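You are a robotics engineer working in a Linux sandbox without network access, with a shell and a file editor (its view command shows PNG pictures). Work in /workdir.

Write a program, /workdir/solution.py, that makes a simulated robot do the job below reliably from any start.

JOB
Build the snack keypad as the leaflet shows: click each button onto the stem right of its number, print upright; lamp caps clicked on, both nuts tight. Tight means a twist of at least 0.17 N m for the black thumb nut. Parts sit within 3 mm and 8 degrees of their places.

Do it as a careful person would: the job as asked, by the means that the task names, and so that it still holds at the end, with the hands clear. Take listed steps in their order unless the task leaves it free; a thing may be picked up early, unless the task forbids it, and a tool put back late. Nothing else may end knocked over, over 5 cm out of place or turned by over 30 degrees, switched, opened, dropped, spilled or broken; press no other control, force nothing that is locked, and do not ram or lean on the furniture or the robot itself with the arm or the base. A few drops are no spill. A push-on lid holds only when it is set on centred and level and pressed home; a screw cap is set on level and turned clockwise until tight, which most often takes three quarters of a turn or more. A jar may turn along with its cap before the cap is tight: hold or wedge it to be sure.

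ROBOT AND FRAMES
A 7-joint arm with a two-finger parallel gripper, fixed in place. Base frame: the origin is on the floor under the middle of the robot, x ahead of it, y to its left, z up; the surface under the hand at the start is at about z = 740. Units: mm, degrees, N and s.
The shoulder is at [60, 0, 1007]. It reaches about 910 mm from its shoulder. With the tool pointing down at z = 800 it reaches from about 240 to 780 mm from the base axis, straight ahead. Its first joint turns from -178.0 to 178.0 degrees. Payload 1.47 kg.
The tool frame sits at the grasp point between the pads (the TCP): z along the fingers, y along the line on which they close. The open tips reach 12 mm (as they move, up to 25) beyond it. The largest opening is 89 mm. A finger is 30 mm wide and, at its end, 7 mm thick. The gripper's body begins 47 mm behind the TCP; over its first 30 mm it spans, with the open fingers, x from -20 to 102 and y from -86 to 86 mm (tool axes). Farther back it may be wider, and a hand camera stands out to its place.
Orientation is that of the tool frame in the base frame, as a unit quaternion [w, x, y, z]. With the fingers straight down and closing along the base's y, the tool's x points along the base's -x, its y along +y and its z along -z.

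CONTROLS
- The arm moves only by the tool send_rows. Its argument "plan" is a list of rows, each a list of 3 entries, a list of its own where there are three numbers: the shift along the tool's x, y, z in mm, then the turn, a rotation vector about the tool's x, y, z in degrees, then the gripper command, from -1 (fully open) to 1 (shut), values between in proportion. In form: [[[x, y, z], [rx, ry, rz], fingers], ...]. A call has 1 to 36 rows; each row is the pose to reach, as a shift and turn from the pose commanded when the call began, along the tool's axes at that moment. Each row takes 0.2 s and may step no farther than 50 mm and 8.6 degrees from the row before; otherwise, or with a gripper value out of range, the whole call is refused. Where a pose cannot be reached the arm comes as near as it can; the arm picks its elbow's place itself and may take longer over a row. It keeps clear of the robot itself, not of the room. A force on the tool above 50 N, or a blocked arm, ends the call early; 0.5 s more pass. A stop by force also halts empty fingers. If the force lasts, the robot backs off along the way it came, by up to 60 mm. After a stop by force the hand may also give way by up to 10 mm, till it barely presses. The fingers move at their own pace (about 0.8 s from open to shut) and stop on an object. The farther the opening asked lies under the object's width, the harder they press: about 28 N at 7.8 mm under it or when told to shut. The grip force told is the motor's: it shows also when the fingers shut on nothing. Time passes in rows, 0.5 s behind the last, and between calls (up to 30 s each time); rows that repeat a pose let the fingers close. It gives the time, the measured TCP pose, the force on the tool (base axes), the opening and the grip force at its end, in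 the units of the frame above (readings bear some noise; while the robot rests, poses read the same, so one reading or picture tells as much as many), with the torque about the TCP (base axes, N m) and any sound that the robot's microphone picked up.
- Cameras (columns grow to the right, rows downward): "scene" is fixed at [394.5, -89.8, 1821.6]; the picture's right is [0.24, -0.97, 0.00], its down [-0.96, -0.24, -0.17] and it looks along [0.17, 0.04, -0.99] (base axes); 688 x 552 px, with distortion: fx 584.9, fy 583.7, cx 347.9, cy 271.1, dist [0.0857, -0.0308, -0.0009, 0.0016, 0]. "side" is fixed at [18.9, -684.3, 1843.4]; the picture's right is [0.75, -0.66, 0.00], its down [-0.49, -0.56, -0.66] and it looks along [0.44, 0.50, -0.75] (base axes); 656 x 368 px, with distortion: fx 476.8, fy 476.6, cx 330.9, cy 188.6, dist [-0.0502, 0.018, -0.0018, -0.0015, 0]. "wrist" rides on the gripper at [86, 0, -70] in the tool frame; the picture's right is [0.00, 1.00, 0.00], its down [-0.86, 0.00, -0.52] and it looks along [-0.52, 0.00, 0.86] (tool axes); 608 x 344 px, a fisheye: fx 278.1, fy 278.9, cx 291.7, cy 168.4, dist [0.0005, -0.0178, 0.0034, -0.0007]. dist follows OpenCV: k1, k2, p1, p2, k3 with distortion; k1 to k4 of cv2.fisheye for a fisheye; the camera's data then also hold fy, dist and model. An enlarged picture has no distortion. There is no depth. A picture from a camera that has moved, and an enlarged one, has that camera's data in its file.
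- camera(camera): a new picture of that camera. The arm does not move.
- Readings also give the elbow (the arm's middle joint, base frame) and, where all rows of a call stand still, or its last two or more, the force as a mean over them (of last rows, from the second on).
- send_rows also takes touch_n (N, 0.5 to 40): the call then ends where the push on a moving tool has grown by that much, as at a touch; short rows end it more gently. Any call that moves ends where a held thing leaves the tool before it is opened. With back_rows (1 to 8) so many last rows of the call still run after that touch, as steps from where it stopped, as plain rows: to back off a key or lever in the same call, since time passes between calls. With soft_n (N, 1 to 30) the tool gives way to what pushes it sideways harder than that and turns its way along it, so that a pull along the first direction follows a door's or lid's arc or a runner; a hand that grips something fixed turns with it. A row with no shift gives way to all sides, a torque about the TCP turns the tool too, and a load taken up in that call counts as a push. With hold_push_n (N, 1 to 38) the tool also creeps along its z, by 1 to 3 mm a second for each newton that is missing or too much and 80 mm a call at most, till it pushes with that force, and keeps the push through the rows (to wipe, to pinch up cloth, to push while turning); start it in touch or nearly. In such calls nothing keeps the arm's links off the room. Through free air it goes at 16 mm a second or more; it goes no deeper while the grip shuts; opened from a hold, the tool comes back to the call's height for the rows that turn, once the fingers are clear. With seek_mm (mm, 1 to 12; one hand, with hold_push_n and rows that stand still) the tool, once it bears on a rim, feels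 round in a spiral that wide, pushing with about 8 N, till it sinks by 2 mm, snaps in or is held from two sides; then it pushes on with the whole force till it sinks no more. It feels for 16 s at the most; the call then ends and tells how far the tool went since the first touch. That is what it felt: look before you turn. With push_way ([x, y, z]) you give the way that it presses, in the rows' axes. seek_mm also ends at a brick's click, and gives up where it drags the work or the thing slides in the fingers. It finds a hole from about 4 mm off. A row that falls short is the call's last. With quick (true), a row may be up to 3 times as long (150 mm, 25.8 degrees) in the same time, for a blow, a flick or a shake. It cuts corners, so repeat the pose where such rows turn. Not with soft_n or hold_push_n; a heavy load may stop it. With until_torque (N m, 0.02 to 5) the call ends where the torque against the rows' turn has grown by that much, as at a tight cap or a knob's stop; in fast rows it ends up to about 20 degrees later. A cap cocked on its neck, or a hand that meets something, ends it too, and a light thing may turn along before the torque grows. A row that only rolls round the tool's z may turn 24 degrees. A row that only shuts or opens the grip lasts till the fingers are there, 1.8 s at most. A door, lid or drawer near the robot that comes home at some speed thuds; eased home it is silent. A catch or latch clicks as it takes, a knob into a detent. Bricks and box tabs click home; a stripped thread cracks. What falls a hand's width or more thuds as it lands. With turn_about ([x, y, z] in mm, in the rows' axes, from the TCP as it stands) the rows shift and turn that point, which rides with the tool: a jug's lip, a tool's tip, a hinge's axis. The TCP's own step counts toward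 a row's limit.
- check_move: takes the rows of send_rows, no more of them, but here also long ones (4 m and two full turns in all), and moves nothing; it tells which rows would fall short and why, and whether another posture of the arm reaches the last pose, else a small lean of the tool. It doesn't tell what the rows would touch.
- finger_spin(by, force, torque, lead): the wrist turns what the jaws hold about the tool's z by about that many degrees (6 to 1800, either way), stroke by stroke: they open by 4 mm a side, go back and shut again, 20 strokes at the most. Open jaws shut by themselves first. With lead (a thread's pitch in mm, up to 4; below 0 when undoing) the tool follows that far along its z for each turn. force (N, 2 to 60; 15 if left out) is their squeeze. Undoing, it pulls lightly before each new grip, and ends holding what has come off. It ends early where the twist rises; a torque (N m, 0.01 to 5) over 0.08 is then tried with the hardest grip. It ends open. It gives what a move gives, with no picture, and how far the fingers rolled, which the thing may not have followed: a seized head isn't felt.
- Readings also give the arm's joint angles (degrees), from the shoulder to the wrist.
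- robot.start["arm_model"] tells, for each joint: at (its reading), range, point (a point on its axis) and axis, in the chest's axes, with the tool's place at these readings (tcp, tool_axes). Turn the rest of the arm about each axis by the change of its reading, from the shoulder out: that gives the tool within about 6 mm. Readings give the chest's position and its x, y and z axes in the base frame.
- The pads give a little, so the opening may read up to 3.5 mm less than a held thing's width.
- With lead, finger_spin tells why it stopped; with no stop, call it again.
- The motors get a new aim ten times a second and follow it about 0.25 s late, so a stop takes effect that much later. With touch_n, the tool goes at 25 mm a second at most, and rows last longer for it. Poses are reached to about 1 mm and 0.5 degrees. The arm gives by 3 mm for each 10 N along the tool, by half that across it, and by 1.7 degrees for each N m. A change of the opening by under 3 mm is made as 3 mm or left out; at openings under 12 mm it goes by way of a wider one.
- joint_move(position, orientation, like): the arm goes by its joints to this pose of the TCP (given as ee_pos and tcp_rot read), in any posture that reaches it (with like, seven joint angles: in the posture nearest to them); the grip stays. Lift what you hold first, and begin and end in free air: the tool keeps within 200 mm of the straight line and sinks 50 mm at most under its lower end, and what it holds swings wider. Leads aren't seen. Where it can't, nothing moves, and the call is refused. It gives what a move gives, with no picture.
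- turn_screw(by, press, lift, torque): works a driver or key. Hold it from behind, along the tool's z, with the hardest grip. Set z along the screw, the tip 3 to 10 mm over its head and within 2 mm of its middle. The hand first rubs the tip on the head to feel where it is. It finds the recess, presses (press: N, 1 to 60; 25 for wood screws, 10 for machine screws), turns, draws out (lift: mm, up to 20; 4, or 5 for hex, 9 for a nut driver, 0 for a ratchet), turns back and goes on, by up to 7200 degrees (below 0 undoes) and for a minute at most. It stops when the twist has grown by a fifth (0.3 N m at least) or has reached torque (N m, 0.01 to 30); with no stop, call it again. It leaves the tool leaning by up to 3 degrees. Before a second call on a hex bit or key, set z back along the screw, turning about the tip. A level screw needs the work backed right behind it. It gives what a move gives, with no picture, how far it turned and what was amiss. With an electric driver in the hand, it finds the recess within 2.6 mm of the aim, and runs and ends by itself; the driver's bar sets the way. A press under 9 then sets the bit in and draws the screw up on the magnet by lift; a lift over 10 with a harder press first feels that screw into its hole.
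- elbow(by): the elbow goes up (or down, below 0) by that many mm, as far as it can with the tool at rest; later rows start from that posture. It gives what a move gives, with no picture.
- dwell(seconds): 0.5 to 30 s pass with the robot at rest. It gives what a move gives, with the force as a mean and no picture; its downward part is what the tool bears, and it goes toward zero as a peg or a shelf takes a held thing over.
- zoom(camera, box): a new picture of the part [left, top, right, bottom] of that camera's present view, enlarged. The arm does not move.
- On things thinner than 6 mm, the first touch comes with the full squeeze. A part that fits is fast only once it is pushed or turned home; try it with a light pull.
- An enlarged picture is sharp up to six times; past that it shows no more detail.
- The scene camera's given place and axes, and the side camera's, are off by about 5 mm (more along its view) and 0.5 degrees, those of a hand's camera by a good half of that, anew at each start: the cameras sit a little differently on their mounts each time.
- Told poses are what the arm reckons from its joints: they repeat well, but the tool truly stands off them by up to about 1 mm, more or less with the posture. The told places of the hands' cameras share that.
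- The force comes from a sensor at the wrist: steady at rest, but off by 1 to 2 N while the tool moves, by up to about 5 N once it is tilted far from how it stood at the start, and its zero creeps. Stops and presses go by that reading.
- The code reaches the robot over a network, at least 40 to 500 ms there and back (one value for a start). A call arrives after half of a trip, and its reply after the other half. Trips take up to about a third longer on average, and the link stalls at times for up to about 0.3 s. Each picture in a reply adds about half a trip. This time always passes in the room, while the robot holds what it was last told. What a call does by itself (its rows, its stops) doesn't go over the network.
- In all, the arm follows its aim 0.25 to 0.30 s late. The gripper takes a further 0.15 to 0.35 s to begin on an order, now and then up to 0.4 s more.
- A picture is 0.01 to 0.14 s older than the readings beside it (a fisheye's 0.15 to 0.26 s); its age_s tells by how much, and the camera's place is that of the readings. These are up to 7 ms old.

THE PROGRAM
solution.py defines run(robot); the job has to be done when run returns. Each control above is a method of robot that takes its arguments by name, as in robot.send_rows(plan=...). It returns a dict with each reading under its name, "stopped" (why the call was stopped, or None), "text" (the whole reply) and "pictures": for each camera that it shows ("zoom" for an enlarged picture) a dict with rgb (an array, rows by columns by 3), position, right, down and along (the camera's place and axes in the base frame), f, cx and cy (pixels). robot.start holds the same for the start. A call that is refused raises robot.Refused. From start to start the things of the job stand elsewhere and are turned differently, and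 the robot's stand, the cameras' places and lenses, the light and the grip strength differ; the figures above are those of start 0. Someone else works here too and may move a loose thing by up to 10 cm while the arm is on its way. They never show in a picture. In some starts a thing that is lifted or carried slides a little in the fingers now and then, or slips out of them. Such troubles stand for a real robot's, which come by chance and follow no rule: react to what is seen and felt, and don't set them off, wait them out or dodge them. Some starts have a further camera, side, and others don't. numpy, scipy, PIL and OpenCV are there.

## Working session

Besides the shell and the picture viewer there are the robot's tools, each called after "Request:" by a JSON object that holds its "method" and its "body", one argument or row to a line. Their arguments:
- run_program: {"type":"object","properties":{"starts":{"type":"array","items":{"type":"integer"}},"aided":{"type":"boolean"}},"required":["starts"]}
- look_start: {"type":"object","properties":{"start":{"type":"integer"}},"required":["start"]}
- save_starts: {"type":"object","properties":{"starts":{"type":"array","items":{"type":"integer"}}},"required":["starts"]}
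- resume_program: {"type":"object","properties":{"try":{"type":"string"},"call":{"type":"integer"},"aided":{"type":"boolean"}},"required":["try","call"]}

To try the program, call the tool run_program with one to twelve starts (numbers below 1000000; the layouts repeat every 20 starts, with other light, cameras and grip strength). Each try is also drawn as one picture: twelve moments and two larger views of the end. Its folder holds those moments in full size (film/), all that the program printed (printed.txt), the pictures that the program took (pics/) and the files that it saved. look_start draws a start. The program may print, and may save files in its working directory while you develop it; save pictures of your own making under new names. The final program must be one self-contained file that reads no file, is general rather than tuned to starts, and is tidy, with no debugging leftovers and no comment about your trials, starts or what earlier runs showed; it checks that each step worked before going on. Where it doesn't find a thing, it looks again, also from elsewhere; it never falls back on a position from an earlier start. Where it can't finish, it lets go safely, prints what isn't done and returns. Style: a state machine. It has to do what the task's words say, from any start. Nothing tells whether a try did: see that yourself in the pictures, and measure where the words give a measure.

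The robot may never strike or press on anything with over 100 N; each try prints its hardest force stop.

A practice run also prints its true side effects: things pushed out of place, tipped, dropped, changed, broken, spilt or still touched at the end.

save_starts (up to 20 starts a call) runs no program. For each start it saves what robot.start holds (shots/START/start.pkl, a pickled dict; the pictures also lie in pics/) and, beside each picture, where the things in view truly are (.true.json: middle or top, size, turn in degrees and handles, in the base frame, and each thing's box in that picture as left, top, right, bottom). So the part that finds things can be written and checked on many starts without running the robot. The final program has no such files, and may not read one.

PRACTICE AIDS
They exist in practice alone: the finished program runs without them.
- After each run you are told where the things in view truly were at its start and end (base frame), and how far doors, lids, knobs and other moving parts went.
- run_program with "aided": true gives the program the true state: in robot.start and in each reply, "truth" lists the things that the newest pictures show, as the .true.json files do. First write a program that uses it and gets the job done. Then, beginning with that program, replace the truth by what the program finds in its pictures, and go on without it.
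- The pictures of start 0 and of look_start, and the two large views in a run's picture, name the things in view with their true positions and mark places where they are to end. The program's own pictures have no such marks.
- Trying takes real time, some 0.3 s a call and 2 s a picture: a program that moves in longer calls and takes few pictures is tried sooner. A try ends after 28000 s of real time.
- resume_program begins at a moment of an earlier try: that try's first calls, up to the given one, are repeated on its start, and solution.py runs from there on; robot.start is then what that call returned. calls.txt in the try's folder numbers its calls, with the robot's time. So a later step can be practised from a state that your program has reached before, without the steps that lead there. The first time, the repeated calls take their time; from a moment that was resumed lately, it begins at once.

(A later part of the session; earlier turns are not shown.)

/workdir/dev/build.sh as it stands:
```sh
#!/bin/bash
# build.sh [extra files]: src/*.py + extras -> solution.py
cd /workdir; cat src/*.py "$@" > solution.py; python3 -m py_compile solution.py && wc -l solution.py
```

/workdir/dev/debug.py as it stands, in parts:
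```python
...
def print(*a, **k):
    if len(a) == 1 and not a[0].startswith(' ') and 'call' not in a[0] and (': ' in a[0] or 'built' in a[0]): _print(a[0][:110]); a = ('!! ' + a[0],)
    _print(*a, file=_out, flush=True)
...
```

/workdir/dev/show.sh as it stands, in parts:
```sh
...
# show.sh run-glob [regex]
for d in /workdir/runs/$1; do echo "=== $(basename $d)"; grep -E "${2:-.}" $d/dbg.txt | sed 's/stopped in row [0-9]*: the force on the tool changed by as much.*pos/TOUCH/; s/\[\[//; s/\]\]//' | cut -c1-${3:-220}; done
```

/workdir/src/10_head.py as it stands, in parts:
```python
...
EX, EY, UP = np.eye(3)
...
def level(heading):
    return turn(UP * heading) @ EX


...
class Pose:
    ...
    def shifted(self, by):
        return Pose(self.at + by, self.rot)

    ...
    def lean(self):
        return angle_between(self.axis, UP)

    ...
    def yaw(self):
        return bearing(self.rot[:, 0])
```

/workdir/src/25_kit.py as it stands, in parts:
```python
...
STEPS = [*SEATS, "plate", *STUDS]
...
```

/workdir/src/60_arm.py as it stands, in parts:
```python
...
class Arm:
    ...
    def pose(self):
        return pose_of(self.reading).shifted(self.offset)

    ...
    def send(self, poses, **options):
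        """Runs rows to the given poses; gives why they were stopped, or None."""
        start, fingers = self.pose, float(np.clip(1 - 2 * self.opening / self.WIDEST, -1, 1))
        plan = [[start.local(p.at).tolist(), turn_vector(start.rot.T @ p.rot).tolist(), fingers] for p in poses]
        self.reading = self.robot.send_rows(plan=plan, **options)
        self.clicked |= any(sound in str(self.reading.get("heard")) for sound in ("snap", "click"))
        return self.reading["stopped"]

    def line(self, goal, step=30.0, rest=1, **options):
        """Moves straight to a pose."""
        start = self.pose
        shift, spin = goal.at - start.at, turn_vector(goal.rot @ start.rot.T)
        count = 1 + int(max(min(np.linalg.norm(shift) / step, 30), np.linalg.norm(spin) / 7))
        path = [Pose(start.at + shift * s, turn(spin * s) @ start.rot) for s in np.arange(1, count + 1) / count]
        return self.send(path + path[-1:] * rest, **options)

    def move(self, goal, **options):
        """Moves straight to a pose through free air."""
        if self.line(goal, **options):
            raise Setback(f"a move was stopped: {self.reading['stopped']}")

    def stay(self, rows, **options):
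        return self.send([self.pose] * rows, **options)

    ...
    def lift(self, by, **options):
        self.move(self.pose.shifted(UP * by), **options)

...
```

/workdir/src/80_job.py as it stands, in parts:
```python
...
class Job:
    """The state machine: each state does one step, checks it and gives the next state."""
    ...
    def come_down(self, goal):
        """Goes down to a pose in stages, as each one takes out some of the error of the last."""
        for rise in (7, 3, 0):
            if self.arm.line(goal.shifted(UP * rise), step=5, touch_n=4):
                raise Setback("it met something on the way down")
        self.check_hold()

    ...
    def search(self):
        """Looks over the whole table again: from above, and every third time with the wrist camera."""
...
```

```bash
cd /workdir && cat > dev/clicks.py <<'E'
import sys,glob,re
for f in sorted(glob.glob(f'/workdir/runs/{sys.argv[1]}/dbg.txt')):
    L=open(f).read().split('\n'); print('==',f)
    for i,l in enumerate(L):
        if l.startswith('click') or l.startswith('screw'):
            rel=re.search(r'release \[(.*?)\] lean(\S+) yaw(\S+)',L[i-1]); r=[float(x) for x in rel[1].split()]
            off=[float(x) for x in re.search(r'offset \[(.*?)\]',L[i-1])[1].split()]
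            out=[]
            for m in L[i+1:]:
                if not m.startswith('  '): break
                p=re.search(r'send_rows (\{.*?\}) \[(.*?)\] F \[(.*?)\]',m)
                if not p: continue
                o=eval(p[1]); pos=[float(x) for x in p[2].split(',')]; d=[a+b-c for a,b,c in zip(pos,off,r)]
                if o.get('touch_n')==2: out.append('T(%.1f,%.1f)%.1f'%tuple(d))
                elif 'hold_push_n' in o: out.append('%d:(%.1f,%.1f)%.1f'%(o['hold_push_n'],*d)+('*' if 'snap' in m else ''))
            print(l.split("'")[1].ljust(9),'y%4s'%rel[3],'l%3.0f'%(180-float(rel[2])),' '.join(out), m[:12] if m.startswith('!!') else '')
E
python3 dev/clicks.py '020*'
```

```text
== /workdir/runs/020_start141/dbg.txt
red cap   y   6 l 10 T(0.5,0.4)4.9 4:(-0.5,0.0)0.7 14:(-1.0,0.1)-0.4* 2:(-1.2,0.0)-0.4 
green cap y -54 l 10 T(0.7,-0.2)1.2 4:(0.5,-0.2)1.0 14:(-0.0,-0.4)-0.0* 2:(-0.0,-0.4)-0.0 
C         y  58 l 10 T(0.1,-0.1)3.2 4:(-0.1,-0.1)0.4 14:(-0.2,-0.3)-0.7* 2:(-0.3,-0.3)-0.7 
1         y   6 l  0 T(0.4,-0.4)5.1 4:(0.1,-0.3)1.3 14:(-0.5,-0.0)0.2* 2:(-0.6,-0.0)0.2 
2         y  53 l  0 T(-0.0,-0.0)4.7 4:(-0.7,-0.0)1.8 14:(-0.7,-0.4)-0.1* 2:(-0.7,-0.4)-0.1 
3         y -54 l  0 T(0.2,0.1)4.4 4:(0.2,0.1)4.5 4:(-0.4,1.0)0.5 14:(-0.6,0.9)-0.5* 2:(-0.5,0.9)-0.5 
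4         y -36 l  0 T(0.5,0.6)4.9 4:(0.3,0.8)4.8 4:(0.2,0.9)4.7 !! 4: it did
4         y -36 l  0 T(0.0,0.2)0.8 4:(-0.1,0.2)0.5 14:(-0.5,0.3)-0.4* 2:(-0.5,0.4)-0.4 
5         y  11 l  0 T(-0.4,0.0)3.9 4:(-0.6,-0.1)3.8 14:(-1.1,0.0)-1.5* 2:(-1.0,-0.1)-1.5 
6         y  35 l  0 T(0.1,-0.4)0.9 4:(0.1,-0.4)0.8 14:(-0.3,-0.3)-0.2* 2:(-0.3,-0.4)-0.2 
7         y -35 l  0 T(-0.6,0.2)4.2 4:(-0.6,0.2)4.2 4:(-1.2,0.6)0.7 14:(-0.8,0.6)-0.4* 2:(-0.8,0.5)-0.4 
8         y -35 l  0 T(0.3,0.1)4.5 4:(0.3,0.4)1.0 14:(-0.2,0.7)0.1* 2:(-0.3,0.7)0.1 
9         y  -2 l  0 T(-0.4,0.4)4.1 4:(-0.3,0.3)1.0 14:(-0.7,0.1)0.0* 2:(-0.7,0.1)0.0 
10        y -36 l  0 T(-0.2,0.1)3.6 4:(-0.2,0.2)3.9 4:(-0.4,0.4)0.4 14:(-1.0,0.5)-0.7* 2:(-1.0,0.5)-0.7 
11        y -36 l  0 T(0.1,0.3)4.3 4:(0.1,0.3)4.5 4:(0.1,0.3)4.4 !! 11: it di
11        y -37 l  0 T(0.0,0.3)4.1 4:(0.0,0.4)4.1 4:(0.0,0.4)4.0 !! 11: it di
11        y -36 l  0 T(0.0,-0.2)1.5 4:(0.3,-0.4)1.3 14:(-0.1,-0.2)0.4* 2:(-0.2,-0.2)0.5 
12        y  35 l  0 T(0.2,-0.4)1.7 4:(-0.0,-0.2)1.6 14:(-0.4,0.1)0.6* 2:(-0.4,0.1)0.6 
== /workdir/runs/020_start145/dbg.txt
red cap   y   1 l  0 T(0.2,-0.1)1.5 4:(0.4,0.0)1.4 14:(-0.2,-0.3)0.0* 2:(-0.1,-0.4)0.1 
green cap y -59 l  0 T(0.6,-0.2)5.0 4:(-0.3,-0.7)1.5 14:(-0.5,-1.1)-0.2* 2:(-0.4,-1.1)-0.2 
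C         y  -1 l  0 T(0.1,0.1)0.8 4:(0.0,0.3)0.6 14:(-0.7,0.2)-0.5* 2:(-0.8,0.2)-0.5 
1         y  -1 l  0 T(0.3,0.2)4.4 4:(-0.2,-0.1)0.3 14:(-0.9,-0.3)-0.7* 2:(-0.8,-0.3)-0.7 
2         y -67 l  0 T(0.1,0.0)0.9 4:(-0.2,0.0)0.8 14:(-0.4,-0.2)-0.5* 2:(-0.4,-0.2)-0.5 
3         y -53 l  0 T(0.3,-0.0)0.9 4:(0.3,0.1)0.7 14:(-0.1,0.4)-0.2* 2:(-0.2,0.5)-0.2 
4         y -35 l  0 T(-0.1,-0.2)4.1 4:(-0.1,0.3)0.6 14:(-0.4,0.4)-0.5* 2:(-0.4,0.4)-0.5 
5         y  32 l  0 T(-0.1,-0.2)1.5 4:(0.2,-0.0)1.3 14:(-0.2,-0.4)-0.0* 2:(-0.1,-0.5)-0.0 
6         y -36 l  0 T(0.1,0.0)4.7 4:(0.4,-0.3)4.5 4:(0.4,-0.3)4.4 !! 6: it did
6         y -36 l  0 T(-0.1,-0.3)5.0 4:(-1.3,0.1)2.1 14:(-1.2,0.4)-0.4* 2:(-1.2,0.4)-0.4 
7         y -36 l  0 T(-0.3,0.4)3.6 4:(-0.3,0.3)0.7 14:(-0.6,0.6)-0.6* 2:(-0.6,0.6)-0.6 
8         y -34 l  0 T(0.2,-0.5)4.4 4:(-0.4,0.0)0.6 14:(-0.5,0.3)-0.3* 2:(-0.5,0.3)-0.3 
9         y   0 l  0 T(-0.2,-0.1)4.8 4:(-0.2,0.1)1.3 14:(-0.3,0.1)0.3* 2:(-0.3,0.1)0.3 
10        y  36 l  0 T(0.2,-0.1)1.3 4:(0.2,0.0)1.1 14:(0.1,-0.2)-0.2* 2:(0.1,-0.1)-0.2 
11        y -34 l  0 T(-0.1,-0.4)4.4 4:(-0.4,-0.1)0.6 14:(-0.7,0.2)-0.5* 2:(-0.7,0.2)-0.5 
12        y -34 l  0 T(-0.4,0.2)1.3 4:(0.1,0.1)1.1 14:(-0.6,0.2)-0.2* 2:(-0.6,0.2)-0.2 
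left nut  y   1 l  0 T(-0.5,0.0)6.9 4:(-0.5,0.0)6.9 
right nut y -17 l  0 T(-0.1,0.0)7.2 4:(-0.1,0.1)7.1 
== /workdir/runs/020_start148/dbg.txt
red cap   y   0 l  0 T(0.0,-0.1)1.5 4:(0.2,0.1)1.4 14:(-0.3,0.1)0.0* 2:(0.0,0.2)0.1 
green cap y  60 l  0 T(0.6,-0.1)1.3 4:(0.6,-0.2)1.2 14:(0.1,-0.1)0.1* 2:(0.0,-0.1)0.1 
C         y   0 l  0 T(-0.2,0.2)4.7 4:(-0.3,0.6)1.3 14:(-0.4,0.5)-0.1* 2:(-0.5,0.6)-0.1 
1         y -25 l  0 T(0.1,-0.1)4.7 4:(-0.2,0.1)0.9 14:(-0.8,0.5)-0.1* 2:(-0.8,0.5)-0.1 
2         y  54 l  0 T(-0.4,-0.1)4.0 4:(-0.1,-0.5)0.6 14:(-0.4,-0.9)-0.2* 2:(-0.4,-0.9)-0.2 
3         y -53 l  0 T(0.1,0.2)4.3 4:(0.2,0.3)1.0 14:(0.2,0.3)-0.2* 2:(0.2,0.3)-0.2 
4         y -36 l  0 T(-0.3,0.2)1.3 4:(-0.5,0.2)1.1 14:(-0.4,0.1)-0.3* 2:(-0.5,0.1)-0.3 
5         y  30 l  0 T(-0.2,0.1)4.1 4:(-0.7,-0.2)1.0 14:(-0.8,-0.1)0.0* 2:(-0.7,-0.1)0.0 
6         y -36 l  0 T(0.1,-0.0)4.0 4:(-0.3,0.5)0.3 14:(-0.7,0.4)-0.7* 2:(-0.8,0.4)-0.7 
7         y -36 l  0 T(0.2,0.0)0.7 4:(0.3,0.2)0.5 14:(-0.5,0.6)-0.1* 2:(-0.5,0.5)-0.1 
8         y  35 l  0 T(-0.9,0.5)4.0 4:(-0.7,-0.1)0.5 14:(-1.0,-0.1)-0.6* 2:(-1.1,-0.1)-0.6 
9         y 180 l  0 T(0.7,0.0)4.0 4:(0.4,0.1)0.7 14:(0.5,0.0)-0.4* 2:(0.5,0.0)-0.3 
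10        y -36 l  0 T(-0.1,0.1)4.1 4:(-0.1,0.1)0.9 14:(-0.3,0.2)-0.0* 2:(-0.2,0.2)-0.0 
11        y -35 l  0 T(0.3,-0.1)5.0 4:(0.8,0.0)1.6 14:(0.5,-0.3)0.8* 2:(0.3,-0.3)0.9 
12        y -35 l  0 T(0.1,-0.3)4.6 4:(-0.3,0.3)0.7 14:(-0.7,0.5)-0.4* 2:(-0.7,0.4)-0.4 
left nut  y  18 l  0 T(-0.3,-0.3)6.7 4:(-0.4,-0.3)6.7 
right nut y  -0 l  0 T(0.3,0.1)11.5 4:(-0.9,-0.6)7.5 
== /workdir/runs/020_start152/dbg.txt
red cap   y  -0 l  0 T(0.6,0.2)5.4 4:(-0.9,0.5)1.5 14:(-0.7,0.1)0.2* 2:(-0.7,0.1)0.2 
green cap y -60 l  0 T(0.3,0.2)4.8 4:(-0.1,-0.0)1.1 14:(-0.7,-0.1)0.1* 2:(-0.8,-0.0)0.2 
C         y   1 l  0 T(-0.4,-0.4)1.1 4:(-0.4,-0.3)0.9 14:(-0.7,-0.4)0.1* 2:(-0.7,-0.3)0.1 
1         y  -1 l  0 T(0.2,-0.4)4.5 4:(-0.5,-0.2)0.5 14:(-0.9,-0.2)-0.6* 2:(-0.9,-0.2)-0.6 
2         y -65 l  0 T(0.3,0.4)3.7 4:(-0.2,0.6)1.1 14:(-0.4,0.5)-0.2* 2:(-0.4,0.5)-0.2 
3         y  54 l  0 T(0.3,-0.3)1.6 4:(0.1,-0.4)1.5 14:(-0.0,-0.1)0.5* 2:(0.1,-0.1)0.5 
4         y  34 l  0 T(-0.4,0.3)4.4 4:(-0.5,0.0)0.7 14:(-0.9,-0.3)-0.5* 2:(-0.9,-0.3)-0.5 
5         y  -7 l  0 T(0.3,0.0)4.7 4:(-0.7,-0.2)3.6 14:(-0.2,-0.1)-1.5 20:(-0.6,0.0)-1.8 2:(-1.1,0.1)-1.5 
6         y -36 l  0 T(-0.2,0.2)4.2 4:(-0.1,0.1)4.5 4:(-0.4,0.2)4.2 !! 6: it did
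6         y -36 l  0 T(-0.0,-0.3)4.8 4:(-0.3,0.5)0.8 14:(-0.9,0.5)-0.5* 2:(-0.9,0.6)-0.5 
7         y -34 l  0 T(-0.3,0.1)2.3 4:(-0.2,0.1)1.2 14:(-0.7,0.1)-0.1* 2:(-0.7,0.1)-0.1 
8         y -37 l  0 T(-0.2,-0.2)4.5 4:(-0.2,0.2)1.3 14:(-0.5,0.1)0.3* 2:(-0.5,0.1)0.4 
9         y   1 l  0 T(0.2,0.2)4.4 4:(0.1,0.2)1.4 14:(-0.4,-0.1)-0.0* 2:(-0.3,-0.1)-0.0 
10        y -34 l  0 T(-0.4,-0.2)4.1 4:(-1.0,0.1)0.1 14:(-1.6,0.1)-1.1* 2:(-1.8,0.1)-1.1 
11        y -35 l  0 T(-0.4,-0.3)4.6 4:(-1.1,0.3)0.7 14:(-1.0,0.6)-0.6* 2:(-0.9,0.5)-0.6 
12        y  36 l  0 T(0.0,-0.4)4.0 4:(0.0,-0.4)4.0 4:(-0.6,-0.4)0.8 14:(-0.7,-0.5)-0.3* 2:(-0.7,-0.5)-0.3 
left nut  y   6 l  0 T(-0.3,-0.3)7.6 4:(-0.4,-0.3)7.6 
right nut y -18 l  0 T(0.4,-0.1)11.0 4:(-1.2,-0.1)6.6 
```

```bash
cd /workdir && sed -n '212,235p' runs/020_start152/dbg.txt | sed 's/stopped in row [0-9]*: the force on the tool changed by as much.*pos/TOUCH/' | cut -c1-200
cat > dev/e20.py <<'E'

STEPS[:] = ['6']
import random
TR=[0]
def trial(self):
    arm=self.arm; k=TR[0]; TR[0]+=1; self.plans=self.setbacks=0
    if k>=45: return None
    a=random.uniform(0,360); off=level(a)*random.uniform(0.3,1.0)
    rel=self.move.release.shifted(off)
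    self.come_down(rel.shifted(UP*9.3)); f0=np.array(arm.reading['contact_force'])
    arm.line(rel.shifted(-UP*2),step=2,touch_n=2)
    out=[]
    def note(t):
        d=arm.pose.at-self.move.release.at; out.append('%s(%.1f,%.1f)%.1f F%s'%(t,*d,np.round(np.array(arm.reading['contact_force'])-f0,1))); return d[2]<2.6
    def stir(r,f,**o):
        p=arm.pose; arm.send([p.shifted(level(a)*r*min(1,a/180)) for a in range(45,765,45)]+[p]*2,hold_push_n=f,push_way=(-UP@p.rot).tolist(),**o)
    def pr(f,s=1,rows=10): arm.stay(rows,hold_push_n=f,soft_n=s,push_way=(-UP@arm.pose.rot).tolist())
    S=k%4
    if not note('T'):
        seq=[[lambda:pr(4),lambda:pr(6.5),lambda:stir(1,4)],[lambda:pr(6),lambda:pr(6),lambda:stir(1,4)],[lambda:stir(1,3),lambda:stir(1.5,3),lambda:pr(6)],[lambda:stir(1,4,soft_n=2),lambda:stir(1.5,4,soft_n=2),lambda:pr(6)]][S]
        for i,f in enumerate(seq):
            f()
            if note(str(i)): break
    print('TRIAL S%d'%S,' '.join(out),'CLICKED' if arm.clicked else '')
    arm.lift(12,step=2); arm.lift(15)
    return self.align
Job.click=trial
E
bash dev/build.sh dev/debug.py dev/e20.py
```

```text
   hold OK [-0.18 -0.43  0.  ] tip 0.5 m 0.76 dyaw 1.0
   fit align STEM [-0.37 -0.14  0.  ] [ 0. -0. -0.] score 0.71 None
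   release [592.6 -12.6 808.8] lean179.7 yaw-7 ax58 offset [-1.19  0.    0.38]
click [['5']] call 265 t=420
     266 send_rows {'touch_n': 4} [593.4, -12.4, 824.6] F [0.1, 0.1, -0.2] T [-0.03, 0.01, -0.01] w 21.5   
     267 send_rows {'touch_n': 4} [593.9, -12.6, 820.9] F [0.1, -0.1, 0.0] T [0.0, 0.0, -0.02] w 21.5   
     268 send_rows {'touch_n': 4} [594.3, -12.7, 817.0] F [0.0, -0.3, -0.1] T [0.03, -0.01, -0.02] w 21.5   
     269 send_rows {'touch_n': 2} [594.1, -12.6, 813.1] F [0.0, -0.1, 0.2] T [0.0, 0.02, -0.02] w 21.5 TOUCH  
     270 send_rows {'hold_push_n': 4, 'soft_n': 1.25} [593.1, -12.8, 812.0] F [-1.7, 0.2, 4.2] T [0.0, 0.09, -0.02] w 21.5   
     271 send_rows {'hold_push_n': 14, 'soft_n': 1.875} [593.6, -12.7, 806.9] F [-0.1, 0.5, 7.5] T [0.02, -0.04, -0.02] w 21.5   
     272 send_rows {'hold_push_n': 20, 'soft_n': 2.25} [593.2, -12.6, 806.6] F [-3.6, 0.4, 20.2] T [-0.01, -0.01, -0.02] w 21.5   
     273 send_rows {'hold_push_n': 2, 'soft_n': 1.125} [592.7, -12.5, 806.9] F [0.3, 0.2, 5.3] T [0.0, -0.04, -0.02] w 21.5   
     274 send_rows {} [592.9, -12.6, 806.7] F [0.0, -0.1, -0.2] T [0.0, 0.0, -0.02] w 26.3   
     275 send_rows {} [591.4, -12.6, 848.5] F [0.0, 0.2, 0.2] T [-0.04, 0.0, -0.02] w 26.3   
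press_on_top [['5']] call 275 t=438
     276 send_rows {} [591.4, -12.6, 848.5] F [0.0, 0.1, 0.0] T [-0.03, -0.01, -0.02] w 0.0   
     277 send_rows {'touch_n': 4} [593.6, -12.7, 829.3] F [0.0, -0.1, 0.2] T [0.0, 0.0, -0.02] w 0.0   
     278 send_rows {'touch_n': 3} [593.8, -12.7, 819.3] F [0.0, -0.2, 0.7] T [0.01, 0.03, -0.02] w 0.0 TOUCH  
     279 send_rows {'hold_push_n': 20, 'soft_n': 2.25} [594.5, -12.8, 817.9] F [-2.4, 0.0, 19.6] T [-0.04, 0.13, -0.02] w 0.0  snap 
     280 send_rows {} [589.9, -12.7, 839.2] F [0.1, -0.1, -0.2] T [0.01, 0.01, -0.03] w 0.0   
     281 send_rows {} [589.9, -12.7, 839.2] F [0.0, -0.1, -0.2] T [0.01, 0.0, -0.03] w 26.6   
verify [['5']] call 281 t=450
   fit verify button [-0.04 -0.26 -0.3 ] [ 0.11  0.28 -0.  ] score 0.64 agree 0.90
   REPORT (array([-0.05, -0.38,  0.7 ]), 0.893207706004111, '5', 2.000229381844264)
1763 solution.py
```

Request:
{"method": "run_program", "body": {
  "starts": [152,141]
}}

```text
start 152: the program ran to its end; ended at 2529 s after 1523 calls; force stops 0; side effects: none; picture: runs/021_start152/film.png
truly, at the start (base frame, mm): face plate middle [655.0, 215.0, 772.0], turned -90.0 degrees; number button middle [629.0, -294.0, 757.0], turned -115.0 degrees; number button middle [633.0, -404.0, 757.0], turned -90.0 degrees; number button middle [324.0, -241.0, 749.0], turned -148.0 degrees; number button middle [522.0, -388.0, 757.0], turned -163.0 degrees; number button middle [410.0, -251.0, 749.0], turned -33.0 degrees; number button middle [577.0, -245.0, 757.0], turned -75.0 degrees; number button middle [576.0, -346.0, 757.0], turned -99.0 degrees; number button middle [586.0, -389.0, 757.0], turned 37.0 degrees; number button middle [420.0, -179.0, 749.0], turned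 -125.0 degrees; number button middle [630.0, -351.0, 757.0], turned -93.0 degrees; number button middle [578.0, -299.0, 757.0], turned -75.0 degrees; number button middle [653.0, -218.0, 757.0], turned -166.0 degrees; cancel button middle [510.0, 76.0, 757.0], turned 58.0 degrees; red lamp cap middle [403.0, -22.0, 747.0], turned -39.0 degrees; green lamp cap middle [434.0, 154.0, 747.0], turned 23.0 degrees
truly, at the end (base frame, mm): face plate middle [655.0, 215.0, 772.0], turned -90.0 degrees; number button middle [608.0, -394.0, 757.0], turned -51.0 degrees; number button middle [633.0, -404.0, 757.0], turned -90.0 degrees; number button middle [324.0, -241.0, 749.0], turned -148.0 degrees; number button middle [520.0, -395.0, 757.0], turned -162.0 degrees; number button middle [410.0, -251.0, 749.0], turned -33.0 degrees; number button middle [528.0, -249.0, 784.0], turned -100.0 degrees; number button middle [574.0, -400.0, 757.0], turned -66.0 degrees; number button middle [593.0, -410.0, 757.0], turned 64.0 degrees; number button middle [420.0, -179.0, 749.0], turned -125.0 degrees; number button middle [634.0, -383.0, 757.0], turned -57.0 degrees; number button middle [553.0, -394.0, 757.0], turned -11.0 degrees; number button middle [644.0, -354.0, 757.0], turned -49.0 degrees; cancel button middle [510.0, 76.0, 757.0], turned 58.0 degrees; red lamp cap middle [403.0, -22.0, 747.0], turned -39.0 degrees; green lamp cap middle [434.0, 154.0, 747.0], turned 23.0 degrees
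6: it is nowhere to be seen
END ['6'] calls 1523 cpu 473 t 2528.7

start 141: the program ran to its end; ended at 1143 s after 826 calls; force stops 0; side effects: none; picture: runs/021_start141/film.png
truly, at the start (base frame, mm): face plate middle [755.0, 315.0, 772.0], turned -90.0 degrees; number button middle [729.0, -194.0, 757.0], turned -115.0 degrees; number button middle [763.0, -294.0, 757.0], turned 83.0 degrees; number button middle [620.0, -195.0, 757.0], turned -93.0 degrees; number button middle [622.0, -304.0, 757.0], turned -105.0 degrees; number button middle [551.0, -241.0, 751.0], turned 85.0 degrees; number button middle [681.0, -113.0, 757.0], turned 156.0 degrees; number button middle [676.0, -246.0, 757.0], turned -99.0 degrees; number button middle [678.0, -300.0, 757.0], turned -108.0 degrees; number button middle [593.0, -71.0, 757.0], turned 69.0 degrees; number button middle [730.0, -251.0, 757.0], turned -93.0 degrees; number button middle [678.0, -199.0, 757.0], turned -75.0 degrees; number button middle [761.0, -113.0, 757.0], turned 175.0 degrees; cancel button middle [587.0, 293.0, 757.0], turned -125.0 degrees; red lamp cap middle [587.0, 205.0, 755.0], turned 32.0 degrees; green lamp cap middle [611.0, 105.0, 755.0], turned -145.0 degrees
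truly, at the end (base frame, mm): face plate middle [755.0, 315.0, 772.0], turned -90.0 degrees; number button middle [729.0, -194.0, 757.0], turned -115.0 degrees; number button middle [763.0, -294.0, 757.0], turned 83.0 degrees; number button middle [620.0, -195.0, 757.0], turned -93.0 degrees; number button middle [622.0, -304.0, 757.0], turned -105.0 degrees; number button middle [551.0, -241.0, 751.0], turned 85.0 degrees; number button middle [511.0, -28.0, 786.0], turned -106.0 degrees; number button middle [676.0, -246.0, 757.0], turned -99.0 degrees; number button middle [678.0, -300.0, 757.0], turned -108.0 degrees; number button middle [592.0, -72.0, 758.0], turned 66.0 degrees; number button middle [730.0, -251.0, 757.0], turned -93.0 degrees; number button middle [678.0, -199.0, 757.0], turned -75.0 degrees; number button middle [761.0, -113.0, 757.0], turned 175.0 degrees; cancel button middle [587.0, 293.0, 757.0], turned -125.0 degrees; red lamp cap middle [586.0, 206.0, 755.0], turned 122.0 degrees; green lamp cap middle [610.0, 106.0, 755.0], turned 125.0 degrees
6: the wrist camera cannot be brought over the place
6: the wrist camera cannot be brought over the place
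6: the wrist camera cannot be brought over the place
6: the wrist camera cannot be brought over the place
6: the wrist camera cannot be brought over the place
6: the wrist camera cannot be brought over the place
6: the wrist camera cannot be brought over the place
6: the wrist camera cannot be brought over the place
6: the wrist camera cannot be brought over the place
6: the wrist camera cannot be brought over the place
END ['6'] calls 826 cpu 212 t 1142.6
```

```bash
cd /workdir; grep -h "TRIAL" runs/021_start*/dbg.txt | sort -s -k2,2 | cut -c1-200; grep -c . runs/021_start*/dbg.txt
```

```text
TRIAL S0 T(-0.1,-0.1)4.6 F[ 0.2 -0.3  0.3] 0(-0.1,-0.8)0.7 F[-1.6 -0.2  4.8] 
TRIAL S0 T(-0.5,-0.2)0.5 F[0.  0.2 0.4] 
TRIAL S0 T(-0.8,0.1)2.9 F[-0.7  0.   0.3] 0(-1.3,0.2)-0.7 F[-0.2 -0.6  3.9] 
TRIAL S0 T(-0.6,0.2)4.2 F[-0.3 -0.1 -0.2] 0(-1.3,0.1)0.7 F[ 0.8 -2.3  2. ] 
TRIAL S0 T(-0.1,-0.6)4.4 F[0.  0.2 0.2] 0(-0.9,-0.3)0.4 F[ 0.6 -0.3  0.9] 
TRIAL S0 T(-0.1,0.8)4.4 F[-0.7  0.2  0.7] 0(-0.5,0.4)0.3 F[-1.4 -0.2  5. ] 
TRIAL S0 T(-0.7,-0.4)4.2 F[-0.7  0.1  0.4] 0(-1.0,0.1)0.9 F[0.1 0.2 3.6] 
TRIAL S0 T(-0.5,0.4)3.5 F[0.3 0.2 0. ] 0(-0.8,-0.1)0.4 F[0.3 0.4 5. ] 
TRIAL S1 T(-0.7,0.3)4.3 F[ 0.3  0.  -0.1] 0(-0.0,0.4)3.8 F[-1.  -0.1  5.7] 1(-0.7,0.2)-0.0 F[-0.6 -0.2  4.8] 
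TRIAL S1 T(-0.0,0.5)3.9 F[ 0.2 -0.1 -0.1] 0(-0.7,0.3)-0.6 F[-2.2 -0.5  5.9] 
TRIAL S1 T(0.2,0.3)3.7 F[ 0.1 -0.1  0.1] 0(-1.0,-0.5)-1.3 F[-2.  -0.8  7.8] CLICKED
TRIAL S1 T(0.5,-0.5)5.2 F[ 0.2  0.1 -0.2] 0(-0.5,-0.7)0.7 F[-1.   0.8  6.9] 
TRIAL S1 T(-0.9,-0.2)4.0 F[-0.2  0.  -0.2] 0(-0.4,-0.0)0.7 F[-1.2 -0.4  6.1] 
TRIAL S1 T(-0.7,0.2)0.5 F[-0.5  0.2  1.1] 
TRIAL S1 T(0.5,0.7)4.5 F[-0.1 -0.1 -0.1] 0(-0.5,0.5)1.0 F[ 2.1 -1.3  0. ] 
TRIAL S1 T(-0.0,0.7)4.1 F[-0.3  0.1  0.5] 0(-1.4,-0.1)-0.9 F[-2.6  0.   6.1] CLICKED
TRIAL S2 T(1.3,0.5)5.5 F[ 0.  -0.3  0.2] 0(0.6,0.3)4.3 F[-3.2 -0.8  4.1] 1(0.0,-0.1)0.2 F[-4.  -1.1  2.8] 
TRIAL S2 T(-0.3,-0.3)4.0 F[-0.1  0.   0.4] 0(-0.6,-0.2)0.2 F[-3.6 -0.6  3.3] 
TRIAL S2 T(0.1,1.1)4.0 F[-0.6  0.   0.1] 0(-0.7,0.8)-0.0 F[-3.4 -0.3  3.5] 
TRIAL S2 T(0.1,0.3)4.5 F[-0.5  0.   0. ] 0(-0.2,0.3)4.0 F[-1.9 -1.4  1.3] 1(-0.5,0.3)0.6 F[-2.2 -1.2  1.6] 
TRIAL S2 T(-0.5,-0.1)3.8 F[-0.2  0.3 -0.1] 0(-0.3,-0.1)0.8 F[-0.9  0.7  2.5] 
TRIAL S2 T(0.6,1.0)4.9 F[-0.3  0.   0.5] 0(-0.3,0.2)0.8 F[-4.2  1.6  3.6] 
TRIAL S3 T(0.9,-0.8)4.2 F[-0.4  0.  -0.3] 0(-0.0,-0.4)-0.1 F[-1.4  0.5  3.6] 
TRIAL S3 T(0.1,-0.2)3.4 F[-0.6  0.7  0. ] 0(-0.2,-0.2)-0.0 F[-1.   0.3  4.2] 
TRIAL S3 T(0.5,1.0)5.2 F[-0.7 -0.2  0.2] 0(-0.3,0.2)0.7 F[-0.5 -1.3  2.5] 
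TRIAL S3 T(0.4,0.4)5.0 F[0.2 0.1 0.2] 0(-0.4,-0.2)0.6 F[-1.1  0.   4.6] 
TRIAL S3 T(0.8,-0.3)4.7 F[-0.4  0.3  0. ] 0(-0.2,-0.2)0.6 F[-1.4 -0.5  2.7] 
TRIAL S3 T(-0.6,-0.3)1.0 F[-0.5  0.3  1. ] 
runs/021_start141/dbg.txt:311
runs/021_start152/dbg.txt:526
```

```bash
cd /workdir && for s in 152 141; do echo == $s; grep -E "TRIAL|hold BAD|^!!|move |^set_down|^search|locate" runs/021_start$s/dbg.txt | cut -c1-130 | awk '/TRIAL/{n++; next} {if(n) print "  ..." n " trials"; n=0; print}' | head -70; done
```

```text
== 152
   locate white button 6 [ 575.6 -244.7  757.5] lean0.0 yaw15 ax5 [0.93 0.91]
   move white fits [ 575.6 -244.7  781.3] lean180.0 yaw9 ax-175 -> [592.5 -50.6 808. ] lean180.0 yaw-6 ax136 cpu 0.4
  ...18 trials
   hold BAD [ 1.54  0.17 -0.  ] tip 0.8 m 0.51 None
set_down [['6']] call 211 t=307
   locate white button 5 [ 408.1 -251.2  749.5] lean0.0 yaw57 ax-9 [0.94 0.92]
   locate white button 7 [ 572.5 -399.4  757.5] lean0.0 yaw25 ax-21 [0.88 0.59]
   locate white button 8 [ 591.9 -410.   757.5] lean0.0 yaw154 ax76 [0.91 0.69]
search [['6']] call 240 t=345
   locate white button None [685.4 218.  759. ] lean90.0 yaw6 ax0 [0.19 0.14 0.18]
   locate white button None [589.  174.8 759. ] lean90.0 yaw0 ax-90 [0.28 0.13 0.29]
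   locate white button None [600.6 157.6 774.5] lean0.0 yaw-0 ax-153 [0.46 0.21 0.17]
   locate white button None [588.8 250.8 759. ] lean90.0 yaw0 ax-90 [0.28 0.12 0.29]
   locate white button None [588.9 292.7 759. ] lean90.0 yaw-0 ax-90 [0.25 0.1  0.26]
   locate white button None [620.  285.8 759. ] lean90.0 yaw-31 ax59 [0.16 0.07 0.08]
   locate white button None [588.7 212.1 776. ] lean90.0 yaw-0 ax-180 [0.31 0.14 0.04]
   locate white button None [588.9 174.9 759. ] lean90.0 yaw-0 ax-90 [0.21 0.13 0.29]
   locate white button None [588.6 137.5 759. ] lean90.0 yaw0 ax90 [0.27 0.1  0.26]
   locate white button None [689.4 144.5 776. ] lean90.0 yaw44 ax134 [0.16 0.1  0.15]
   locate white button None [716.3 135.7 776. ] lean90.0 yaw0 ax90 [0.27 0.08 0.07]
   locate white button None [687.  180.1 776. ] lean90.0 yaw29 ax119 [0.2  0.2  0.17]
   locate white button None [653.9 176.5 751. ] lean90.0 yaw-5 ax85 [0.1  0.11 0.12]
   locate white button None [618.5 144.7 776. ] lean90.0 yaw43 ax133 [0.15 0.08 0.07]
   locate white button None [630.6 110.8 776. ] lean90.0 yaw-0 ax90 [ 0.26  0.03 -0.01]
   locate white button None [653.3 253.3 751. ] lean90.0 yaw179 ax180 [0.11 0.13 0.11]
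   locate white button None [688.8 251.6 759. ] lean90.0 yaw63 ax-27 [0.16 0.2  0.14]
   locate white button None [719.  268.3 751. ] lean90.0 yaw0 ax90 [0.29 0.05 0.06]
   locate white button None [716.  298.7 759. ] lean90.0 yaw-46 ax44 [0.15 0.06]
   locate white button None [588.9 211.5 776. ] lean90.0 yaw179 ax180 [0.31 0.04 0.15]
   locate white button None [588.8 320.1 759. ] lean90.0 yaw-0 ax90 [0.43 0.2  0.39]
   locate white button None [587.8 273.9 759. ] lean90.0 yaw-0 ax0 [0.29 0.03 0.13]
   locate white button None [623.1 266.4 776. ] lean90.0 yaw-180 ax179 [0.15 0.13 0.05]
   locate white button None [657.2 214.5 759. ] lean90.0 yaw-4 ax-94 [0.12 0.22 0.16]
   locate white button None [656.1 144.2 759. ] lean90.0 yaw29 ax119 [0.15 0.07 0.1 ]
   locate white button None [618.1 143.7 751. ] lean90.0 yaw65 ax155 [0.14 0.02 0.03]
   locate white button None [588.7 159.2 751. ] lean90.0 yaw0 ax90 [0.25 0.1  0.12]
   locate white button None [614.8 192.8 776. ] lean90.0 yaw-57 ax33 [0.14 0.03 0.12]
   locate white button None [615.1 233.5 751. ] lean90.0 yaw2 ax92 [0.15 0.07 0.15]
   locate white button None [655.6 255.3 751. ] lean90.0 yaw1 ax91 [0.13 0.12 0.13]
   locate white button None [659.1 319.4 759. ] lean90.0 yaw180 ax0 [0.22 0.15 0.02]
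   locate white button None [590.4 319.8 776. ] lean90.0 yaw0 ax90 [0.46 0.26 0.11]
   locate white button None [718.6 231.9 759. ] lean90.0 yaw1 ax0 [0.36 0.08 0.15]
   locate white button None [695.6 190.9 776. ] lean90.0 yaw58 ax-32 [0.23 0.22 0.15]
   locate white button None [717.6 179.2 759. ] lean90.0 yaw-0 ax-90 [0.29 0.31 0.15]
   locate white button None [717.8 155.9 759. ] lean90.0 yaw1 ax91 [0.28 0.2  0.11]
   locate white button None [691.1 143.2 759. ] lean90.0 yaw-27 ax-117 [0.13 0.1  0.14]
   locate white button None [718.2 109.5 759. ] lean90.0 yaw-0 ax-90 [0.42 0.2  0.4 ]
   locate white button None [631.1 137.5 751. ] lean90.0 yaw-30 ax60 [ 0.1   0.06 -0.03]
   locate white button None [588.6 109.8 759. ] lean90.0 yaw0 ax-90 [0.42 0.22 0.36]
   locate white button None [587.7 234.6 776. ] lean90.0 yaw169 ax174 [ 0.23  0.12 -0.02]
   locate white button None [650.3 230.6 751. ] lean90.0 yaw75 ax-15 [0.14 0.01]
   locate white button None [603.5 320.5 751. ] lean90.0 yaw-25 ax-180 [0.19 0.26 0.14]
   locate white button None [717.3 245.4 771.9] lean27.1 yaw2 ax99 [0.27 0.14 0.08]
   locate white button None [717.1 210.  776. ] lean90.0 yaw-0 ax-90 [0.37 0.33 0.38]
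   locate white button None [717.8 279.  759. ] lean90.0 yaw-1 ax-91 [0.26 0.24 0.19]
   locate white button None [593.8 292.2 751. ] lean90.0 yaw-60 ax-150 [ 0.07 -0.06  0.01]
   locate white button None [619.7 177.3 759. ] lean90.0 yaw-175 ax-176 [0.13 0.13 0.12]
   locate white button None [587.4 109.2 751. ] lean90.0 yaw-2 ax0 [0.35 0.13 0.2 ]
   locate white button None [636.7 293.9 776. ] lean90.0 yaw15 ax-75 [0.08 0.08]
search [['6']] call 598 t=953
search [['6']] call 603 t=958
     622 joint_move REFUSED it found no way there; nothing moved [346.   4. 912.] [ -39.  -44.   25.  162.   42.   63. -100.] [ 42
   locate white button None [588.8 156.6 759. ] lean90.0 yaw0 ax-90 [0.24 0.07 0.26]
   locate white button None [588.8 197.5 751. ] lean90.0 yaw0 ax90 [0.26 0.1  0.11]
   locate white button None [614.3 193.4 771.7] lean12.5 yaw-0 ax-97 [0.22 0.21 0.07]
   locate white button None [589.1 250.8 759. ] lean90.0 yaw0 ax-90 [0.28 0.12 0.29]
   locate white button None [649.5 251.8 751. ] lean90.0 yaw-46 ax-136 [0.18 0.1 ]
   locate white button None [688.8 251.7 759. ] lean90.0 yaw67 ax-23 [0.11 0.17 0.14]
   locate white button None [683.2 216.9 776. ] lean90.0 yaw2 ax-88 [0.21 0.26 0.15]
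   locate white button None [674.1 195.3 774.5] lean0.0 yaw0 ax-61 [0.46 0.24]
== 141
   locate white button 6 [ 682.  -113.4  757.6] lean0.0 yaw-114 ax-69 [0.95 0.79]
   move white fits [ 682.  -113.4  781.4] lean180.0 yaw-108 ax111 -> [695.   48.9 808.1] lean180.0 yaw6 ax43 cpu 0.3
  ...10 trials
   hold BAD [ 0.09 -1.35  0.  ] tip 0.7 m 0.43 None
set_down [['6']] call 133 t=202
   locate white button None [527.  -52.5 756.1] lean25.5 yaw-3 ax74 [0.38 0.12]
   locate white button None [517.4 -30.2 751.1] lean90.0 yaw29 ax119 [0.36 0.05]
   locate white button 5 [ 552.1 -241.8  751.1] lean90.0 yaw84 ax174 [0.92 0.78 0.85]
   locate white button 7 [ 677.3 -247.2  757.6] lean0.0 yaw-9 ax-33 [0.92 0.85]
   locate white button 8 [ 679.5 -300.3  757.6] lean0.0 yaw-18 ax-35 [0.91 0.82]
search [['6']] call 169 t=252
   locate white button None [691.5 351.2 759.1] lean90.0 yaw-0 ax90 [0.29 0.11 0.21]
   locate white button None [691.2 236.9 759.1] lean90.0 yaw-0 ax-90 [0.27 0.27 0.11]
   locate white button None [758.  316.8 759.1] lean90.0 yaw1 ax91 [0.14 0.18 0.12]
   locate white button None [777.  295.5 774.6] lean0.0 yaw-0 ax157 [0.43 0.24]
   locate white button None [779.7 312.4 759.1] lean90.0 yaw-2 ax-92 [0.16 0.2  0.18]
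   locate white button None [691.2 312.8 759.1] lean90.0 yaw0 ax-90 [0.28 0.32 0.11]
   locate white button None [691.8 276.8 757.6] lean0.0 yaw-0 ax114 [0.18 0.07 0.18]
   locate white button None [691.5 258.3 759.1] lean90.0 yaw-0 ax90 [0.25 0.1  0.24]
   locate white button None [820.4 278.9 759.1] lean90.0 yaw-0 ax-90 [0.31 0.27 0.28]
   locate white button None [758.5 354.3 751.1] lean90.0 yaw79 ax-11 [0.1  0.1  0.11]
   locate white button None [720.9 384.8 759.1] lean90.0 yaw-43 ax47 [0.14 0.09 0.1 ]
   locate white button None [691.3 392.5 759.1] lean90.0 yaw-0 ax-90 [0.26 0.25 0.11]
   locate white button None [691.5 278.9 759.1] lean90.0 yaw-0 ax90 [0.25 0.12 0.28]
   locate white button None [821.4 369.6 759.1] lean90.0 yaw-1 ax180 [0.28 0.26 0.15]
   locate white button None [798.7 368.2 759.1] lean90.0 yaw-1 ax89 [0.12 0.15 0.12]
   locate white button None [762.3 255.6 759.1] lean90.0 yaw2 ax92 [0.13 0.02]
   locate white button None [820.5 255.4 759.1] lean90.0 yaw0 ax90 [0.27 0.21 0.22]
   locate white button None [756.2 346.2 759.1] lean90.0 yaw-45 ax-135 [0.16 0.16 0.14]
   locate white button None [721.7 416.8 759.1] lean90.0 yaw-33 ax-123 [ 0.04  0.03 -0.03]
   locate white button None [720.5 350.  765.7] lean148.6 yaw1 ax-53 [0.15 0.15 0.15]
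   locate white button None [789.2 353.4 759.1] lean90.0 yaw-61 ax-151 [0.13 0.16 0.22]
   locate white button None [821.4 420.4 759.1] lean90.0 yaw-3 ax87 [0.29 0.22 0.17]
   locate white button None [818.6 398.5 776.1] lean90.0 yaw-0 ax-90 [0.28 0.28]
   locate white button None [721.3 358.8 759.1] lean90.0 yaw44 ax134 [0.17 0.09 0.11]
   locate white button None [691.5 319.7 776.1] lean90.0 yaw0 ax-180 [0.31 0.13 0.01]
   locate white button None [758.4 244.  759.1] lean90.0 yaw31 ax-59 [0.16 0.09 0.08]
   locate white button None [776.7 257.7 757.6] lean0.0 yaw-0 ax-12 [0.35 0.2 ]
   locate white button None [787.6 277.7 759.1] lean90.0 yaw45 ax135 [0.18 0.1 ]
   locate white button None [755.7 276.5 759.1] lean90.0 yaw-179 ax-180 [0.06 0.19 0.17]
   locate white button None [787.9 351.9 759.1] lean90.0 yaw-44 ax-134 [0.19 0.21 0.21]
   locate white button None [792.4 390.3 759.1] lean90.0 yaw-175 ax-178 [0.13 0.1  0.1 ]
   locate white button None [757.  316.  751.1] lean90.0 yaw78 ax-12 [0.09 0.05 0.11]
   locate white button None [821.6 292.  759.1] lean90.0 yaw-2 ax180 [0.36 0.37 0.25]
   locate white button None [703.2 232.2 776.1] lean90.0 yaw33 ax123 [0.07 0.03 0.  ]
search [['6']] call 418 t=598
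search [['6']] call 423 t=603
   locate white button None [514.4 -30.9 753.6] lean19.9 yaw-1 ax84 [0.4  0.12]
   locate white button None [517.3 -29.2 751.1] lean90.0 yaw16 ax106 [0.36 0.03]
   locate white button None [691.8 256.5 759.1] lean90.0 yaw-0 ax-90 [0.22 0.07 0.24]
   locate white button None [691.3 278.7 759.1] lean90.0 yaw-0 ax90 [0.29 0.12 0.28]
   locate white button None [704.3 312.2 751.1] lean90.0 yaw17 ax-73 [0.12 0.13]
   locate white button None [787.8 314.  759.1] lean90.0 yaw-45 ax-135 [0.2  0.11 0.11]
   locate white button None [752.3 353.3 759.1] lean90.0 yaw48 ax-42 [0.17 0.12 0.18]
   locate white button None [691.2 351.3 759.1] lean90.0 yaw-0 ax90 [0.3  0.12 0.22]
   locate white button None [691.4 312.6 759.1] lean90.0 yaw0 ax-90 [0.28 0.12 0.32]
   locate white button None [691.2 236.9 759.1] lean90.0 yaw-0 ax-90 [0.25 0.27 0.1 ]
   locate white button None [720.  276.8 759.1] lean90.0 yaw179 ax179 [0.06 0.2  0.16]
   locate white button None [820.3 279.1 759.1] lean90.0 yaw-0 ax-90 [0.31 0.27 0.27]
   locate white button None [691.5 373.5 759.1] lean90.0 yaw-0 ax90 [0.27 0.15 0.09]
   locate white button None [721.4 384.9 759.1] lean90.0 yaw-43 ax47 [0.15 0.14 0.11]
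   locate white button None [690.9 419.6 759.1] lean90.0 yaw0 ax180 [0.32 0.39 0.35]
   locate white button None [757.7 389.8 759.1] lean90.0 yaw-178 ax178 [0.09 0.04 0.11]
   locate white button None [724.8 315.4 762.2] lean27.9 yaw5 ax-16 [0.05 0.13 0.17]
   locate white button None [757.6 315.4 776.1] lean90.0 yaw-8 ax-98 [0.14 0.1 ]
   locate white button None [760.2 281.6 776.1] lean90.0 yaw-57 ax33 [0.14 0.15 0.16]
   locate white button None [733.7 209.7 759.1] lean90.0 yaw-0 ax-90 [0.25 0.01 0.05]
   locate white button None [795.3 341.1 759.1] lean90.0 yaw-75 ax-165 [0.22 0.16 0.13]
   locate white button None [821.2 369.6 759.1] lean90.0 yaw0 ax-0 [0.32 0.29 0.13]
   locate white button None [691.  392.2 759.1] lean90.0 yaw-0 ax-90 [0.25 0.19 0.22]
```

```bash
cd /workdir && for s in 152 141; do grep -B4 -A14 "CLICKED" runs/021_start$s/dbg.txt | sed 's/stopped in row [0-9]*: the force on the tool changed by as much.*pos/TOUCH/' | cut -c1-170; done; grep -h "fit align STEM\|fit align STUD" runs/020*/dbg.txt runs/021*/dbg.txt | sed 's/.*score//' | sort | uniq -c | awk '{printf "%s:%s ", $2,$1}'; echo; grep -h "fit align ST" runs/020_start145/dbg.txt | cut -c1-60
```

```text
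   fit align STEM [-0.49 -0.59  0.  ] [ 0. -0. -0.] score 0.71 None
   release [593.3 -50.8 808.6] lean179.6 yaw-8 ax-84 offset [-0.93 -0.55 -0.18]
     205 send_rows {'touch_n': 2} [594.2, -49.6, 812.8] F [-0.1, 0.0, 0.2] T [-0.01, 0.03, -0.01] w 21.5 TOUCH  
     206 send_rows {'hold_push_n': 6, 'soft_n': 1} [592.8, -50.4, 807.8] F [-2.4, -0.1, 5.8] T [-0.02, 0.0, -0.02] w 21.5  snap 
TRIAL S1 T(-0.0,0.7)4.1 F[-0.3  0.1  0.5] 0(-1.4,-0.1)-0.9 F[-2.6  0.   6.1] CLICKED
align [['6']] call 208 t=304
   hold BAD [ 1.54  0.17 -0.  ] tip 0.8 m 0.51 None
   release [593.3 -50.8 808.6] lean179.6 yaw-8 ax-84 offset [-0.75 -0.2   0.45]
set_down [['6']] call 211 t=307
     215 send_rows {'touch_n': 4} [525.8, -247.4, 816.5] F [0.6, -0.8, -13.1] T [-0.06, 0.04, -0.03] w 21.8 TOUCH  
examine [['6']] call 217 t=316
examine [['6']] call 219 t=318
   locate white button 5 [ 408.1 -251.2  749.5] lean0.0 yaw57 ax-9 [0.94 0.92]
examine [['6']] call 224 t=322
examine [['6']] call 226 t=325
examine [['6']] call 228 t=327
examine [['6']] call 230 t=328
   locate white button 7 [ 572.5 -399.4  757.5] lean0.0 yaw25 ax-21 [0.88 0.59]
examine [['6']] call 235 t=336
   fit align STEM [ 0.41  0.08 -0.  ] [-0.  0.  0.] score 0.62 None
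   release [695.6  48.6 808.2] lean179.5 yaw7 ax-14 offset [ 1.18 -0.57 -0.06]
     127 send_rows {'touch_n': 2} [694.6, 49.5, 812.0] F [-0.2, -0.1, -0.7] T [0.0, -0.03, 0.01] w 21.6 TOUCH  
     128 send_rows {'hold_push_n': 6, 'soft_n': 1} [693.4, 48.7, 807.0] F [-2.3, -0.8, 7.0] T [0.07, -0.03, -0.02] w 21.6  snap 
TRIAL S1 T(0.2,0.3)3.7 F[ 0.1 -0.1  0.1] 0(-1.0,-0.5)-1.3 F[-2.  -0.8  7.8] CLICKED
align [['6']] call 130 t=199
   hold BAD [ 0.09 -1.35  0.  ] tip 0.7 m 0.43 None
   release [695.6  48.6 808.2] lean179.5 yaw7 ax-14 offset [ 0.78 -0.77  0.13]
set_down [['6']] call 133 t=202
     136 send_rows {'touch_n': 4} [525.1, -47.4, 816.4] F [-2.3, 0.3, -8.0] T [-0.02, -0.03, -0.02] w 22.0 TOUCH  
examine [['6']] call 138 t=210
   locate white button None [527.  -52.5 756.1] lean25.5 yaw-3 ax74 [0.38 0.12]
examine [['6']] call 143 t=214
examine [['6']] call 145 t=218
   locate white button None [517.4 -30.2 751.1] lean90.0 yaw29 ax119 [0.36 0.05]
examine [['6']] call 150 t=222
examine [['6']] call 152 t=225
   locate white button 5 [ 552.1 -241.8  751.1] lean90.0 yaw84 ax174 [0.92 0.78 0.85]
   fit note_mat_edge mat [ 3.05 -0.02  0.  ] [-0.  0.  0.] score 0.69 None
0.13:1 0.46:1 0.56:1 0.57:1 0.58:1 0.59:2 0.61:4 0.62:4 0.63:3 0.64:4 0.65:3 0.66:6 0.67:6 0.68:9 0.69:9 0.70:13 0.71:18 0.72:5 0.73:4 0.74:1 0.78:2 0.79:1 
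   fit align STEM [ 0.96 -0.76 -0.  ] [0. 0. 0.] score 0.71 
   fit align STEM [ 0.47 -0.65 -0.  ] [0. 0. 0.] score 0.68 
   fit align STEM [-0.2  -1.15  0.  ] [ 0. -0. -0.] score 0.
   fit align STEM [ 0.94 -0.05 -0.  ] [0. 0. 0.] score 0.64 
   fit align STEM [ 0.33  0.12 -0.  ] [-0.  0.  0.] score 0.
   fit align STEM [-0.08 -0.46 -0.  ] [-0. -0.  0.] score 0.
   fit align STEM [-0.21 -0.44 -0.  ] [-0. -0. -0.] score 0.
   fit align STEM [ 0.95  0.1  -0.  ] [0. 0. 0.] score 0.65 
   fit align STEM [-0.03  1.24  0.  ] [-0. -0.  0.] score 0.
   fit align STEM [ 0.98  0.08 -0.  ] [-0.  0. -0.] score 0.
   fit align STEM [ 0.13  0.02 -0.  ] [-0. -0.  0.] score 0.
   fit align STEM [-0.12 -0.27 -0.  ] [-0. -0.  0.] score 0.
   fit align STEM [ 0.86  0.12 -0.  ] [0. 0. 0.] score 0.67 
   fit align STEM [ 0.55  0.45 -0.  ] [-0. -0.  0.] score 0.
   fit align STEM [ 0.39 -0.11 -0.  ] [-0. -0. -0.] score 0.
   fit align STEM [-0.17  0.02  0.  ] [-0. -0. -0.] score 0.
   fit align STUD [ 1.3  -0.15 -0.  ] [0. 0. 0.] score 0.70 
   fit align STUD [-0.43 -0.33  0.  ] [ 0. -0. -0.] score 0.
```

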